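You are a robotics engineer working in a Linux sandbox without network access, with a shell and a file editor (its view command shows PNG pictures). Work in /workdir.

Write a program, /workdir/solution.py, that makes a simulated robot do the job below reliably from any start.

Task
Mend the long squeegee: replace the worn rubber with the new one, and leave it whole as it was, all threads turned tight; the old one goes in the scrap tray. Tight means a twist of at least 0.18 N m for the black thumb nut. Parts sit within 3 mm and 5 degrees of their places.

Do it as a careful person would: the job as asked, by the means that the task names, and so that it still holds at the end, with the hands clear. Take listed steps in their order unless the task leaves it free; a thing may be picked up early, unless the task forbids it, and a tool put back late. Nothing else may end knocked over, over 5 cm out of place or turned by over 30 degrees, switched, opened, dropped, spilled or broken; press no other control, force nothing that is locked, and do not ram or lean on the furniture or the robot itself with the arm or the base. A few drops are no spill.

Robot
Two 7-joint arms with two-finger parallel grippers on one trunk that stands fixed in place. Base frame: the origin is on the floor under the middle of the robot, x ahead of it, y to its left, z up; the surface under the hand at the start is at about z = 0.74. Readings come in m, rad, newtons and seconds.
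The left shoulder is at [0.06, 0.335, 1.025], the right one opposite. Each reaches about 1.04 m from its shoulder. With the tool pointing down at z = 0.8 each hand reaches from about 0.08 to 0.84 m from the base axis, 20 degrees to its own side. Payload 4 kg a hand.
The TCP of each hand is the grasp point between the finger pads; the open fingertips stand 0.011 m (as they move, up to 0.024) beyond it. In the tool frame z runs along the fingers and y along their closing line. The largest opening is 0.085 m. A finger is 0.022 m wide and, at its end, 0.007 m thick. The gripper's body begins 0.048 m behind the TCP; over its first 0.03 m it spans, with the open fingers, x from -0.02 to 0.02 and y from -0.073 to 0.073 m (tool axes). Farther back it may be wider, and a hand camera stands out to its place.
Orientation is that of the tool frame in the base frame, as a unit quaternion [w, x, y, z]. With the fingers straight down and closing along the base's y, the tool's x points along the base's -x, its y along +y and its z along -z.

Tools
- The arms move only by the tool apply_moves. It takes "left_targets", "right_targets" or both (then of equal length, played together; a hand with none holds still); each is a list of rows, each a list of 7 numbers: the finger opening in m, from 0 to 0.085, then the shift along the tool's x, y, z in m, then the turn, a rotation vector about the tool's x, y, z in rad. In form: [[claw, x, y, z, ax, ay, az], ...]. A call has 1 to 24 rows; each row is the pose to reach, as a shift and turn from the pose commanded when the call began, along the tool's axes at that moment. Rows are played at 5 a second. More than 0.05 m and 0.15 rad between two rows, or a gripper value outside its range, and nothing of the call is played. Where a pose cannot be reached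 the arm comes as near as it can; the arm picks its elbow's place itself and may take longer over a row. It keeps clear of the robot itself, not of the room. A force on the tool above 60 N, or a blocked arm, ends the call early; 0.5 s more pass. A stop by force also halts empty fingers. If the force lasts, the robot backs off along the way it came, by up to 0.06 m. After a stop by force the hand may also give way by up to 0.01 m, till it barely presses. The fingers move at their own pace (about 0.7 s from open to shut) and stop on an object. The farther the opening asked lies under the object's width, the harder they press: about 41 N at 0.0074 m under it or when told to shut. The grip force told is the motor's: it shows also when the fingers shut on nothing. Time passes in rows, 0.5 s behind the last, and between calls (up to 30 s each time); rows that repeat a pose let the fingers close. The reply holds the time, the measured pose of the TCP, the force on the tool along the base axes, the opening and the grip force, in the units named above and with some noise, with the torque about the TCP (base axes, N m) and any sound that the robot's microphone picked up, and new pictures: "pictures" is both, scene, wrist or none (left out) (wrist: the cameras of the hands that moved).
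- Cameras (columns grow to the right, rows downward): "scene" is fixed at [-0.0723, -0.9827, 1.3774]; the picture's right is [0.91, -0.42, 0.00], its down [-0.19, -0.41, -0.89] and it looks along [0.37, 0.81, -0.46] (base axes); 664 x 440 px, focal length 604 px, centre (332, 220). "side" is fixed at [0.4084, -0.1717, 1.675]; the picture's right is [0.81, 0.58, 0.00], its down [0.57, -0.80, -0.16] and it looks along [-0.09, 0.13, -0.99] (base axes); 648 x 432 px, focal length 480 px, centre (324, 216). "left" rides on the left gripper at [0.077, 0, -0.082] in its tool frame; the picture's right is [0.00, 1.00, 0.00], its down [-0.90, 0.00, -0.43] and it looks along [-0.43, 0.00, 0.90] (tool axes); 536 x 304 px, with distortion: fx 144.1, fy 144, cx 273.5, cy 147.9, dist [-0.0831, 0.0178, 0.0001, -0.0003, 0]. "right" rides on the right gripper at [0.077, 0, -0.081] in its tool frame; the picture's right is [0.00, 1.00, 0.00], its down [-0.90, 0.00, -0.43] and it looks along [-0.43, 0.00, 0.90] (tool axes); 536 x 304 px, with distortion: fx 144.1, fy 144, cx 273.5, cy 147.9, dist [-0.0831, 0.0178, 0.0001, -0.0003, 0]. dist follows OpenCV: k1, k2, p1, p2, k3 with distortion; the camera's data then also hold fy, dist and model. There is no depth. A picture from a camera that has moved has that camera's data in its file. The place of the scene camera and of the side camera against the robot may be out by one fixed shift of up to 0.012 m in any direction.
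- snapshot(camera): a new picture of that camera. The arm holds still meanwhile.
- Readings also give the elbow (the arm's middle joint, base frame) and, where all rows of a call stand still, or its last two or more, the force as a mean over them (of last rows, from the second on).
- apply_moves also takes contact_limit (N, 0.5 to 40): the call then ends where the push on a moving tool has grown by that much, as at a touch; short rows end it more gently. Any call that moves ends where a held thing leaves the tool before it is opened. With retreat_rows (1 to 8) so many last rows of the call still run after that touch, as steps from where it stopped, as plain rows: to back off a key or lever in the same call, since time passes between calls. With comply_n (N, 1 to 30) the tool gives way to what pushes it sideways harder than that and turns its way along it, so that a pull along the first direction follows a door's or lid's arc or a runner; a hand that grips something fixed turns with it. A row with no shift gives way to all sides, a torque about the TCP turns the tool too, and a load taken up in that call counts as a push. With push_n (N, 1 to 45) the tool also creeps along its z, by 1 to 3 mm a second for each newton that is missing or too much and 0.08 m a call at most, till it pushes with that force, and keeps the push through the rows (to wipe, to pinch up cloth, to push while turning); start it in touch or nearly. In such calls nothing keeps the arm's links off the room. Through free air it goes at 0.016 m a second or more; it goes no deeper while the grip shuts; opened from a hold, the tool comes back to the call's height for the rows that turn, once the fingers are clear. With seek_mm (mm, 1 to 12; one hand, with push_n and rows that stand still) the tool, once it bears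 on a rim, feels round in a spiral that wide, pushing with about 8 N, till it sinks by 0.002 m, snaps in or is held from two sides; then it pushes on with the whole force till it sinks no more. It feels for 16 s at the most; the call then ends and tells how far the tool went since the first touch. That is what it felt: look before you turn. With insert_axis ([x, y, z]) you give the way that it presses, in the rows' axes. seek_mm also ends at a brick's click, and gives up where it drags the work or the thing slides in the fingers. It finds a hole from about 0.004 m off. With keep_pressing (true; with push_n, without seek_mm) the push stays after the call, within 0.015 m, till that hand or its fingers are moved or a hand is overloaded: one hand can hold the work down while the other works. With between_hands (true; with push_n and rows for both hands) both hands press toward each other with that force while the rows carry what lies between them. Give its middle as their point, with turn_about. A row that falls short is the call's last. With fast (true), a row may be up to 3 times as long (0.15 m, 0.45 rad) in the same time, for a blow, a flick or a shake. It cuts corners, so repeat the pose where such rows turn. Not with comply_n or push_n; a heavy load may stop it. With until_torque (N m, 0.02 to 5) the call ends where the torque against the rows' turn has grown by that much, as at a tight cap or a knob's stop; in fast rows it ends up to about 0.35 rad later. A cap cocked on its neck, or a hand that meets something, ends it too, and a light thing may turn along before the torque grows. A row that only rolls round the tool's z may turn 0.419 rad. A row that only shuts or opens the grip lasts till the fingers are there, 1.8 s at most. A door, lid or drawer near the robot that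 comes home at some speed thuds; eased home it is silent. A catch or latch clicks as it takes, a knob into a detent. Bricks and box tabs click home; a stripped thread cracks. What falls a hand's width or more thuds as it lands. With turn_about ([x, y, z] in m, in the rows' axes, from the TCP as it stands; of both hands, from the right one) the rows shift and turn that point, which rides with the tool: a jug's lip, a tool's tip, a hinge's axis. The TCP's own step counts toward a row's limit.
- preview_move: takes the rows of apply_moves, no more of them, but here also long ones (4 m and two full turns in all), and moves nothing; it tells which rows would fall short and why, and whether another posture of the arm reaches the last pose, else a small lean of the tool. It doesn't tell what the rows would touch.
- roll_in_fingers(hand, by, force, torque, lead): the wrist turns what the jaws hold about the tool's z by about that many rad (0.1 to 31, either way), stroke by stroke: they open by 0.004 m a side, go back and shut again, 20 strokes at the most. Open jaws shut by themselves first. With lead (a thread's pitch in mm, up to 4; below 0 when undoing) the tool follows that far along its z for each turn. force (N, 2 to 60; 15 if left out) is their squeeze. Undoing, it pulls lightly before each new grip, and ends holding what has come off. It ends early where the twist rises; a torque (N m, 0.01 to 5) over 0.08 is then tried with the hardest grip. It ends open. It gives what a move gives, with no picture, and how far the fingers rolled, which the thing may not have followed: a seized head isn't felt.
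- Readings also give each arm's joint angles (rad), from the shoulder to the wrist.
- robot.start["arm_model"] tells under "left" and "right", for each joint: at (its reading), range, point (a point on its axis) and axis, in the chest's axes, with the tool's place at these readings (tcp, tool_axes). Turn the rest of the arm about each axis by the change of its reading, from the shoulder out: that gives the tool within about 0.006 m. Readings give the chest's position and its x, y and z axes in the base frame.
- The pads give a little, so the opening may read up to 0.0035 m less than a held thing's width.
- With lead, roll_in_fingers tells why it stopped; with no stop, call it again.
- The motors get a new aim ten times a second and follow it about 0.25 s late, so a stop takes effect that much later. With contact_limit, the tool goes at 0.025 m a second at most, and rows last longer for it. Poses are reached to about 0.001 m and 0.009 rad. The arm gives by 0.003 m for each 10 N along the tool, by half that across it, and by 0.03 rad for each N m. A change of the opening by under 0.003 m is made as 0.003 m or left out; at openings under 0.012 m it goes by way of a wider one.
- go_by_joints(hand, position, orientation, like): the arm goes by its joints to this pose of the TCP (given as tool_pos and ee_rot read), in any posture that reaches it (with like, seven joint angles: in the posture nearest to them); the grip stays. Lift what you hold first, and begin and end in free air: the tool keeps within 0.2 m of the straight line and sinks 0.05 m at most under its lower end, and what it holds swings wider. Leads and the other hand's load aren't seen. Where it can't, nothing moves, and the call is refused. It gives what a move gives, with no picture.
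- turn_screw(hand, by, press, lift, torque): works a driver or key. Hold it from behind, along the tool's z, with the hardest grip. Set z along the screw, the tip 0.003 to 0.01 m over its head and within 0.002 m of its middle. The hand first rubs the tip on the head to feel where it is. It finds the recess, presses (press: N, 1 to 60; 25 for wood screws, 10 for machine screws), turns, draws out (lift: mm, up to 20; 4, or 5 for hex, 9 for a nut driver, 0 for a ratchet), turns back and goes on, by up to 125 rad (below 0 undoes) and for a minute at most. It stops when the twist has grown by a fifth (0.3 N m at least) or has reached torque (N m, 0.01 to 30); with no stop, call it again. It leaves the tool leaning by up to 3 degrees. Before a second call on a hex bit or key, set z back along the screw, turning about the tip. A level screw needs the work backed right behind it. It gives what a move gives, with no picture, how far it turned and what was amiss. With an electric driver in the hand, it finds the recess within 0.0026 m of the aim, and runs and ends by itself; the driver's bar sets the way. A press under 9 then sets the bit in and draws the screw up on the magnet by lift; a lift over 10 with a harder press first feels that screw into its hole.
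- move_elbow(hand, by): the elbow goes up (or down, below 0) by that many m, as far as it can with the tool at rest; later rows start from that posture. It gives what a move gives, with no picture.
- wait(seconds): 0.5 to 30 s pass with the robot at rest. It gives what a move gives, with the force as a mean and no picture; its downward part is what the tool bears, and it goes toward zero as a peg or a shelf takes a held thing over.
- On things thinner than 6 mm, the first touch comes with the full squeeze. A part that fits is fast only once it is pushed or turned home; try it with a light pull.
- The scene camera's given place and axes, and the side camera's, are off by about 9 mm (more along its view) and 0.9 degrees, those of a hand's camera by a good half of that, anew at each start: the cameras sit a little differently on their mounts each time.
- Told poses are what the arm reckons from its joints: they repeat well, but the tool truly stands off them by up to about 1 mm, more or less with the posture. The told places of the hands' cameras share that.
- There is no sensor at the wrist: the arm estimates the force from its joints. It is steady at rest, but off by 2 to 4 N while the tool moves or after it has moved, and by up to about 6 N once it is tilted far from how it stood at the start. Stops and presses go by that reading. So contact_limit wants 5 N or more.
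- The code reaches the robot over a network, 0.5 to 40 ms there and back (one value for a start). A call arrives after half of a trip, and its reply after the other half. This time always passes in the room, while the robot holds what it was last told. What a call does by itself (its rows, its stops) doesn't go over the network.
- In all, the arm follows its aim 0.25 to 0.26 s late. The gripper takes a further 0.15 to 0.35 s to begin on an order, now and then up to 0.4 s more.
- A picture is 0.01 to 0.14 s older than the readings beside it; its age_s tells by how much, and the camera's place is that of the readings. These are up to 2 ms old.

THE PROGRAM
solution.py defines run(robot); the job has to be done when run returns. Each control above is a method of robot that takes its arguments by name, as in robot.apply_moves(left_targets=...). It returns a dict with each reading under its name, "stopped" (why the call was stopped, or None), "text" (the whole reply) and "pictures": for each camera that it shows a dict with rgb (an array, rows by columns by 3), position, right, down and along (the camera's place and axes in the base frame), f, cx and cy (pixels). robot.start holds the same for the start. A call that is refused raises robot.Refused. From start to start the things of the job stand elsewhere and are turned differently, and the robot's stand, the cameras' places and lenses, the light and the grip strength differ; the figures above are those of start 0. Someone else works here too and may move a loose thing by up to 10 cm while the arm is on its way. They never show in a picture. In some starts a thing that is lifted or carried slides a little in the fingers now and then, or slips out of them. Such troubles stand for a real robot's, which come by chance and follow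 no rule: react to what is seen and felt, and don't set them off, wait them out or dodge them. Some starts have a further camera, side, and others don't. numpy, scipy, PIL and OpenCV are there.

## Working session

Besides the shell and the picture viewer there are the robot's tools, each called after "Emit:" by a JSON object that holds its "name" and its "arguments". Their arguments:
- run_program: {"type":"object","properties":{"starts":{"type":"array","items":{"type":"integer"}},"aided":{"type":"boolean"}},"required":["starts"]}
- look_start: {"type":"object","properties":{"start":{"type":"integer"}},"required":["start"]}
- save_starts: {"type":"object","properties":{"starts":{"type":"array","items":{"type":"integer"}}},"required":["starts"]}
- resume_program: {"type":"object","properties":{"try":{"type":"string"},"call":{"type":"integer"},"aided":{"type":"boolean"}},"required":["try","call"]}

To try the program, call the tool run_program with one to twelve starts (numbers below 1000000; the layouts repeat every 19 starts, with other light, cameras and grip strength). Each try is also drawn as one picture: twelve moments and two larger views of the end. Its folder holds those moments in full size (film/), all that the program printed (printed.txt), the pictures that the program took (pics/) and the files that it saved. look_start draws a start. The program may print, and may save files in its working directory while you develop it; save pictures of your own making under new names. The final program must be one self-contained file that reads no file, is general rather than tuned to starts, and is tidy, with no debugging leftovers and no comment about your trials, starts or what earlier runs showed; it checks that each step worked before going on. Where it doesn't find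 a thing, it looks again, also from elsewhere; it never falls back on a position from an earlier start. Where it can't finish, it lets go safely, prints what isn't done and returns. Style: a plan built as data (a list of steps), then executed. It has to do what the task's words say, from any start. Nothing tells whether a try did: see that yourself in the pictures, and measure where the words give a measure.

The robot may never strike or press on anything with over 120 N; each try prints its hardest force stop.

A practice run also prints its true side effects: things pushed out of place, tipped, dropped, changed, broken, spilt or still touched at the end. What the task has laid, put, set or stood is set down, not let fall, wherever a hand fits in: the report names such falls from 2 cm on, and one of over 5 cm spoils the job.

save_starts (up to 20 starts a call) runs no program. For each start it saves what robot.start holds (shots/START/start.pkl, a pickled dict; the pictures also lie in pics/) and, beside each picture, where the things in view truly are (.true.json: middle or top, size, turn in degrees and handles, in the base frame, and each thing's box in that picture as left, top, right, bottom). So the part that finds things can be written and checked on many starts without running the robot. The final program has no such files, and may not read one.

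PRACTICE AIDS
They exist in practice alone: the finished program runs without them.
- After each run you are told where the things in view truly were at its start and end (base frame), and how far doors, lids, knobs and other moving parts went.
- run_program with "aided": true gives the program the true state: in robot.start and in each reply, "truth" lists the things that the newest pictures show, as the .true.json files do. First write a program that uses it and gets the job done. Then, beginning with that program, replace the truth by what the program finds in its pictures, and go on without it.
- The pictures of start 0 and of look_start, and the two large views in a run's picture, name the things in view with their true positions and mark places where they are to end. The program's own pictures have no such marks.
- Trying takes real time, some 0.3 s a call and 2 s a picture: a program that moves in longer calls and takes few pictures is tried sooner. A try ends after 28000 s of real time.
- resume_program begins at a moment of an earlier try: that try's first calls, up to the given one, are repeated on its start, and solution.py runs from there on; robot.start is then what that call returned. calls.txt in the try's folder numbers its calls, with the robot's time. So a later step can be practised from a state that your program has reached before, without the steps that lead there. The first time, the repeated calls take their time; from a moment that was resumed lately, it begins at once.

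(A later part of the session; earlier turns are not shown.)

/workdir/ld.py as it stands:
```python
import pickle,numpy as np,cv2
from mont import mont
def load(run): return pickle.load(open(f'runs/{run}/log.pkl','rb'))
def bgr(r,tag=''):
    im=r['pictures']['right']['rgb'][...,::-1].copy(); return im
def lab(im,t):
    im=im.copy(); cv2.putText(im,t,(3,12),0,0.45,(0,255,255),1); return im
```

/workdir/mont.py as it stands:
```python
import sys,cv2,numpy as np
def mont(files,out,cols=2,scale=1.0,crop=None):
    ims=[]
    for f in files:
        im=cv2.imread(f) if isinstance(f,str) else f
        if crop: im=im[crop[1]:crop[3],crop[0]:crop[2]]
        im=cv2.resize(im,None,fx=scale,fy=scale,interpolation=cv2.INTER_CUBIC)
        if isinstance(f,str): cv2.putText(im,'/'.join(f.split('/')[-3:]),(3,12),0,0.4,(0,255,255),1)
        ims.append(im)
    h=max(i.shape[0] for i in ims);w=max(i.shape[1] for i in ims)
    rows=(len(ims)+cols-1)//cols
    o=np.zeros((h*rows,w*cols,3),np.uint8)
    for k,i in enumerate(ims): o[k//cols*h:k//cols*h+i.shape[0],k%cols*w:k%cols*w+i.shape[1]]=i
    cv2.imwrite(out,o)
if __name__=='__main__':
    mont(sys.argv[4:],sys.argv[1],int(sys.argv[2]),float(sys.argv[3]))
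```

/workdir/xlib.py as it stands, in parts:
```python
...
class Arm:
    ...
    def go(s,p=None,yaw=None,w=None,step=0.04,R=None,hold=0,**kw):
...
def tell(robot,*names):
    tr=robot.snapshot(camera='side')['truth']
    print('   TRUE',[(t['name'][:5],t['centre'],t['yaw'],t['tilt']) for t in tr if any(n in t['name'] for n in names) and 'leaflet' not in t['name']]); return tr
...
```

View /workdir/v/a.png

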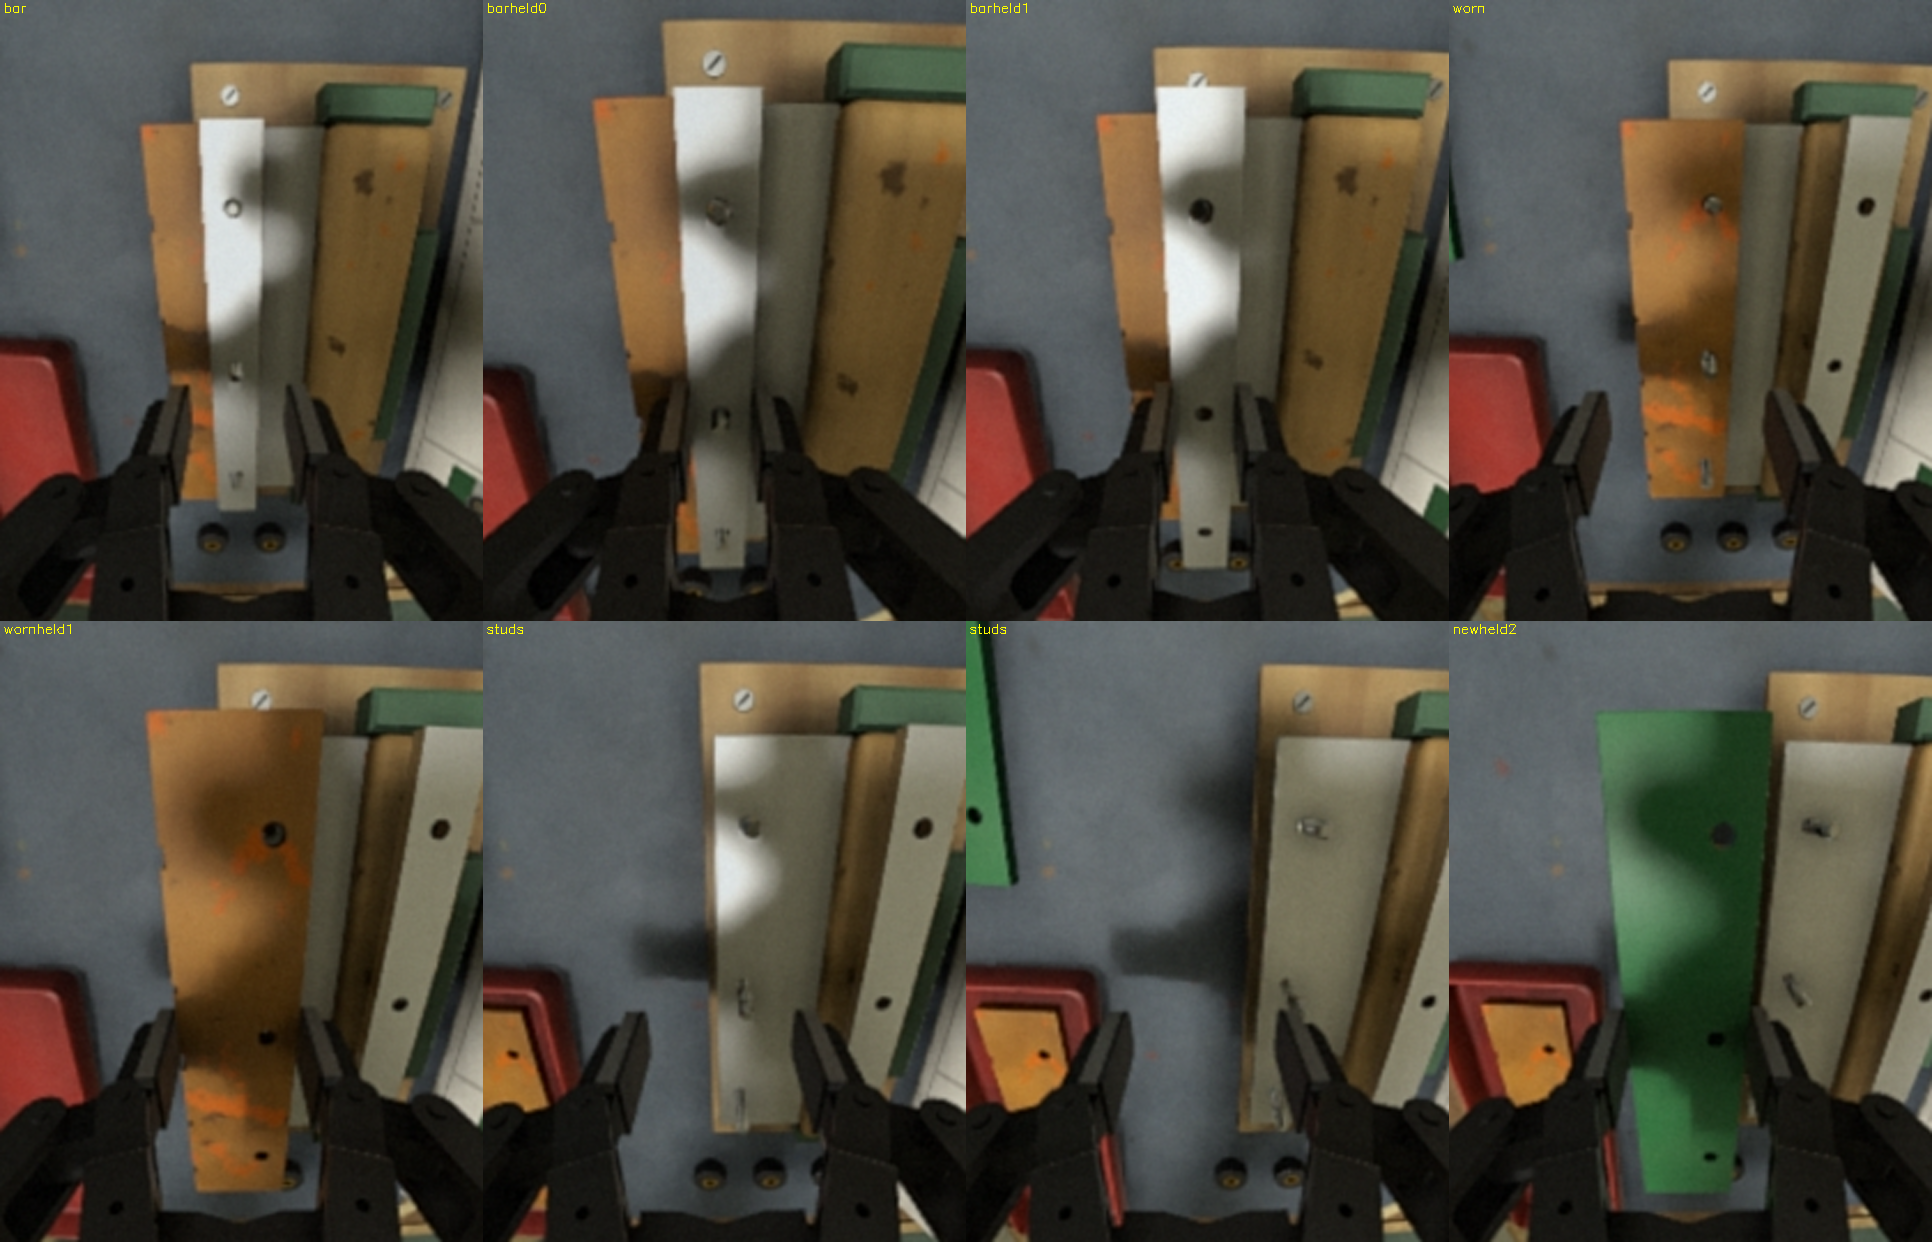

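```bash
cd /workdir; cat xlib.py > solution.py; cat >> solution.py <<'E'
def run(robot):
    try: run2(robot)
    finally: print('.'*2100)
def run2(robot):
    A=Arm(robot,'right'); A.w=0
    c=np.array([0.469,-0.06,0])
    def aim(p,yaw):
        for k in range(4):
            A.go(p,yaw,hold=1)
            if np.linalg.norm((A.p-p)[:2])<0.0003: break
    for dx,dy,da in [(0,0,0),(-1,0,0),(-2,0,0),(1,0,0),(-.5,1,0),(-.5,-1,0),(-.5,2,0),(-.5,-2,0),(-.5,0,1),(-.5,0,-1),(-3,0,0),(2,0,0),(-.5,3,0)]:
        p=c+[dx/1e3,dy/1e3,0.8135]
        aim(p,-90+da); p0=A.p; f0=np.array(A.last['right_force'])
        A.go(A.cp+[0,0,-0.012],step=0.001,contact_limit=8)
        print((dx,dy,da),'from',np.round((p0-c)*1e3,1),'to',np.round((A.p-c)*1e3,1),'dF',np.round(A.last['right_force']-f0,1),bool(A.last['stopped']))
        tell(robot,'new r','long sq')
        A.go(A.cp*[1,1,0]+[0,0,0.814],step=0.004)
E
```

```text
(no output)
```

Emit:
{"name": "resume_program", "arguments": {"try": "runs/007_start0", "call": 116, "aided": true}}

```text
start 0: the program ran to its end; ended at 433 s after 82 calls; force stops 0; side effects: sq rubber is still touched; picture: runs/008_start0/film.png
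truly, at the start (base frame, m): new rubber middle [0.341, 0.087, 0.744], turned -96.0 degrees; clamp bar middle [0.48, -0.06, 0.775], turned -90.0 degrees; black thumb nut middle [0.48, 0.01, 0.786], turned -90.0 degrees; black thumb nut middle [0.48, -0.06, 0.786], turned -90.0 degrees; black thumb nut middle [0.48, -0.13, 0.786], turned -90.0 degrees; worn rubber middle [0.469, -0.06, 0.766], turned -90.0 degrees; scrap top [0.334, -0.181, 0.744], turned -93.0 degrees; long squeegee middle [0.513, -0.06, 0.768], turned -90.0 degrees; squeegee leaflet middle [0.692, -0.059, 0.873], turned -87.0 degrees; scrap tray middle [0.334, -0.181, 0.752], turned -93.0 degrees; green bundle middle [0.465, -0.4, 0.748], turned 0.0 degrees; yellow mesh panel middle [0.515, 0.313, 0.75], turned 0.0 degrees; red frame clip middle [0.374, 0.315, 0.748], turned -90.0 degrees; orange bundle middle [0.465, -0.475, 0.748], turned 0.0 degrees; red frame clip middle [0.306, 0.315, 0.748], turned -90.0 degrees; red frame clip middle [0.374, 0.375, 0.748], turned -90.0 degrees
truly, at the end (base frame, m): new rubber middle [0.47, -0.057, 0.796], turned -90.0 degrees; clamp bar middle [0.538, -0.06, 0.777], turned -90.0 degrees; black thumb nut middle [0.55, -0.236, 0.747], turned 71.0 degrees; black thumb nut middle [0.506, -0.236, 0.747], turned 70.0 degrees; black thumb nut middle [0.46, -0.235, 0.747], turned 74.0 degrees; worn rubber middle [0.335, -0.181, 0.748], turned -93.0 degrees; scrap top [0.334, -0.181, 0.744], turned -93.0 degrees; long squeegee middle [0.513, -0.06, 0.768], turned -90.0 degrees; scrap tray middle [0.334, -0.181, 0.752], turned -93.0 degrees; squeegee leaflet middle [0.692, -0.059, 0.873], turned -87.0 degrees; corner pin middle [0.335, 0.513, 0.76], turned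 -90.0 degrees; corner pin middle [0.335, 0.469, 0.76], turned -90.0 degrees; red frame clip middle [0.374, 0.375, 0.748], turned -90.0 degrees; red frame clip middle [0.306, 0.375, 0.748], turned -90.0 degrees; red frame clip middle [0.374, 0.315, 0.748], turned -90.0 degrees; red frame clip middle [0.306, 0.315, 0.748], turned -90.0 degrees
0 -1.000e-01  8.133e+02] to [ 1.700e+00 -4.000e-01  8.103e+02] dF [-1.5  0.6  3.1] True
   TRUE [('new r', [0.472, -0.061, 0.792], -90.0, 0), ('long ', [0.513, -0.06, 0.768], -90.0, 0)]
(-0.5, 3, 0) from [-4.000e-01  2.700e+00  8.137e+02] to [-3.000e-01  3.500e+00  8.103e+02] dF [ 0.6  1.6 -0.3] True
   TRUE [('new r', [0.47, -0.057, 0.792], -90.0, 0), ('long ', [0.513, -0.06, 0.768], -90.0, 0)]
........................................................................................................................................................................................................................................................................................................................................................................................................................................................................................................................................................................................................................................................................................................................................................................................................................................................................................................................................................................................................................................................................................................................................................................................................................................................................................................................................................................................................................................................................................................................................................................................................................................................................................................................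............................................................................................................................................................................................................................................................................................................................................................................................................................................................
```

```bash
cd /workdir; grep -v '^\.\.\.' runs/008*/printed.txt
```

```text
(0, 0, 0) from [0.000e+00 5.000e-01 8.135e+02] to [ 0.000e+00 -2.000e-01  8.015e+02] dF [ 0.1 -0.5 -0.5] False
   TRUE [('new r', [0.47, -0.061, 0.783], -90.0, 0), ('long ', [0.513, -0.06, 0.768], -90.0, 0)]
(-1, 0, 0) from [-1.100e+00 -5.000e-01  8.135e+02] to [-7.000e-01  0.000e+00  8.007e+02] dF [ 1.  -0.5  2.3] False
   TRUE [('new r', [0.469, -0.06, 0.783], -90.0, 0), ('long ', [0.513, -0.06, 0.768], -90.0, 0)]
(-2, 0, 0) from [-2.10e+00 -1.00e-01  8.13e+02] to [-1.600e+00 -3.000e-01  8.015e+02] dF [0.6 1.8 1.3] False
   TRUE [('new r', [0.468, -0.061, 0.783], -90.0, 0), ('long ', [0.512, -0.06, 0.768], -90.0, 0)]
(1, 0, 0) from [  1.1   1.1 813.6] to [ 1.100e+00 -1.000e-01  8.105e+02] dF [ 1.3 -2.   1.6] True
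   TRUE [('new r', [0.471, -0.061, 0.792], -90.0, 0), ('long ', [0.512, -0.06, 0.768], -90.0, 0)]
(-0.5, 1, 0) from [-4.000e-01  1.400e+00  8.133e+02] to [-4.000e-01  6.000e-01  8.011e+02] dF [ 0.8 -0.3  1.8] False
   TRUE [('new r', [0.469, -0.06, 0.783], -90.0, 0), ('long ', [0.513, -0.06, 0.768], -90.0, 0)]
(-0.5, -1, 0) from [-3.000e-01 -8.000e-01  8.138e+02] to [-9.000e-01 -6.000e-01  8.015e+02] dF [0.8 0.1 0.2] False
   TRUE [('new r', [0.469, -0.061, 0.784], -90.0, 0), ('long ', [0.513, -0.06, 0.768], -90.0, 0)]
(-0.5, 2, 0) from [ -0.9   2.2 813.2] to [-2.000e-01  2.000e+00  8.106e+02] dF [-1.4 -0.4  3.4] True
   TRUE [('new r', [0.47, -0.058, 0.792], -90.0, 0), ('long ', [0.513, -0.06, 0.768], -90.0, 0)]
(-0.5, -2, 0) from [-3.000e-01 -2.600e+00  8.138e+02] to [ 2.000e-01 -2.000e+00  8.105e+02] dF [0.  1.2 0. ] True
   TRUE [('new r', [0.47, -0.062, 0.792], -90.0, 0), ('long ', [0.513, -0.06, 0.768], -90.0, 0)]
(-0.5, 0, 1) from [ -1.    0.  813.4] to [-3.000e-01  0.000e+00  8.092e+02] dF [-1.1 -0.1  1.1] True
   TRUE [('new r', [0.47, -0.061, 0.791], -89.0, 1), ('long ', [0.513, -0.06, 0.768], -90.0, 0)]
(-0.5, 0, -1) from [-6.000e-01  0.000e+00  8.135e+02] to [1.000e-01 6.000e-01 8.108e+02] dF [0.3 1.7 1.6] True
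   TRUE [('new r', [0.47, -0.06, 0.793], -91.0, 0), ('long ', [0.513, -0.06, 0.768], -90.0, 0)]
(-3, 0, 0) from [-3.000e+00 -1.000e-01  8.135e+02] to [-2.900e+00 -4.000e-01  8.104e+02] dF [-0.8  0.3  2.8] True
   TRUE [('new r', [0.467, -0.061, 0.792], -90.0, 0), ('long ', [0.513, -0.06, 0.768], -90.0, 0)]
(2, 0, 0) from [ 2.000e+00 -1.000e-01  8.133e+02] to [ 1.700e+00 -4.000e-01  8.103e+02] dF [-1.5  0.6  3.1] True
   TRUE [('new r', [0.472, -0.061, 0.792], -90.0, 0), ('long ', [0.513, -0.06, 0.768], -90.0, 0)]
(-0.5, 3, 0) from [-4.000e-01  2.700e+00  8.137e+02] to [-3.000e-01  3.500e+00  8.103e+02] dF [ 0.6  1.6 -0.3] True
   TRUE [('new r', [0.47, -0.057, 0.792], -90.0, 0), ('long ', [0.513, -0.06, 0.768], -90.0, 0)]
```

```bash
cd /workdir; mkdir -p src; cat > src/10_head.py <<'E'
import itertools
import math

import cv2
import numpy as np
from scipy.optimize import least_squares
from scipy.spatial.transform import Rotation

DOWN = np.diag([-1.0, 1.0, -1.0])      # tool axes with the fingers down, at heading 0
UP = np.array([0.0, 0.0, 1.0])


def spin(angle):
    return Rotation.from_rotvec([0.0, 0.0, angle]).as_matrix()


class View:
    """A picture of the hand camera, with the correction of its mount applied."""

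    def __init__(self, picture, mount):
        self.picture = picture
        self.rgb = np.asarray(picture["rgb"], np.float32)
        axes = np.column_stack([picture[k] for k in ("right", "down", "along")])
        self.told_axes = Rotation.from_matrix(axes).as_matrix()
        self.told_eye = np.asarray(picture["position"], float)
        self.focal = np.array([picture["f"], picture.get("fy", picture["f"])])
        self.centre = np.array([picture["cx"], picture["cy"]])
        self.dist = np.asarray(picture.get("dist", np.zeros(5)), float)
        self.set_mount(mount)

    def set_mount(self, mount):
        self.eye = self.told_eye + self.told_axes @ mount[:3]
        self.axes = self.told_axes @ Rotation.from_rotvec(mount[3:]).as_matrix()

    def distort(self, flat):
        k1, k2, p1, p2, k3 = self.dist
        x, y = flat[..., 0], flat[..., 1]
        r2 = x * x + y * y
        radial = 1 + r2 * (k1 + r2 * (k2 + r2 * k3))
        return np.stack([x * radial + 2 * p1 * x * y + p2 * (r2 + 2 * x * x),
                         y * radial + p1 * (r2 + 2 * y * y) + 2 * p2 * x * y], -1)

    def project(self, points):
        local = (np.asarray(points) - self.eye) @ self.axes
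        flat = np.clip(local[..., :2] / np.maximum(local[..., 2:], 1e-3), -2.6, 2.6)
        return self.distort(flat) * self.focal + self.centre

    def sample(self, pixels, image=None):
        pixels = np.asarray(pixels, np.float32)
        return cv2.remap(self.rgb if image is None else image, pixels[..., 0], pixels[..., 1],
                         cv2.INTER_CUBIC)

    def plan(self, middle, half, step):
        n = int(half / step)
        grid = np.arange(-n, n + 1) * step
        x, y = np.meshgrid(grid + middle[0], grid + middle[1], indexing="ij")
        points = np.stack([x, y, np.full_like(x, middle[2])], -1)
        return self.sample(self.project(points)), points
E
cat > t1.py <<'E'
from ld import *
exec(open('src/10_head.py').read())
ims=[]
for s,c in ((0,(.48,-.06)),(14,(.43,.09)),(16,(.48,-.06)),(9,(.53,-.01))):
    L=load(f'007_start{s}')
    v=View(L[0][1]['pictures']['right'],np.zeros(6))
    im,_=v.plan([c[0]-0.05,c[1],0.76],0.3,0.00125); ims.append(np.clip(im,0,255).astype(np.uint8)[::-1,::-1,::-1].copy())
for s,c in ((0,(.48,-.06)),(14,(.43,.09)),(16,(.48,-.06)),(9,(.53,-.01))):
    L=load(f'007_start{s}'); sub=[]
    for i,dy in ((0,0),(1,0),(2,0.07),(2,0),(2,-0.07),(3,0.07),(4,-.07),(5,-.07),(5,0)):
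        v=View(L[i][1]['pictures']['right'],np.zeros(6))
        im,_=v.plan([c[0],c[1]+dy,0.794],0.024,0.0003); sub.append(np.clip(im,0,255).astype(np.uint8)[:160,:160,::-1])
    ims.append(np.vstack([np.hstack(sub[k:k+3]) for k in (0,3,6)]))
mont(ims,'v/a.png',4)
E
python3 t1.py
```

```text
(no output)
```

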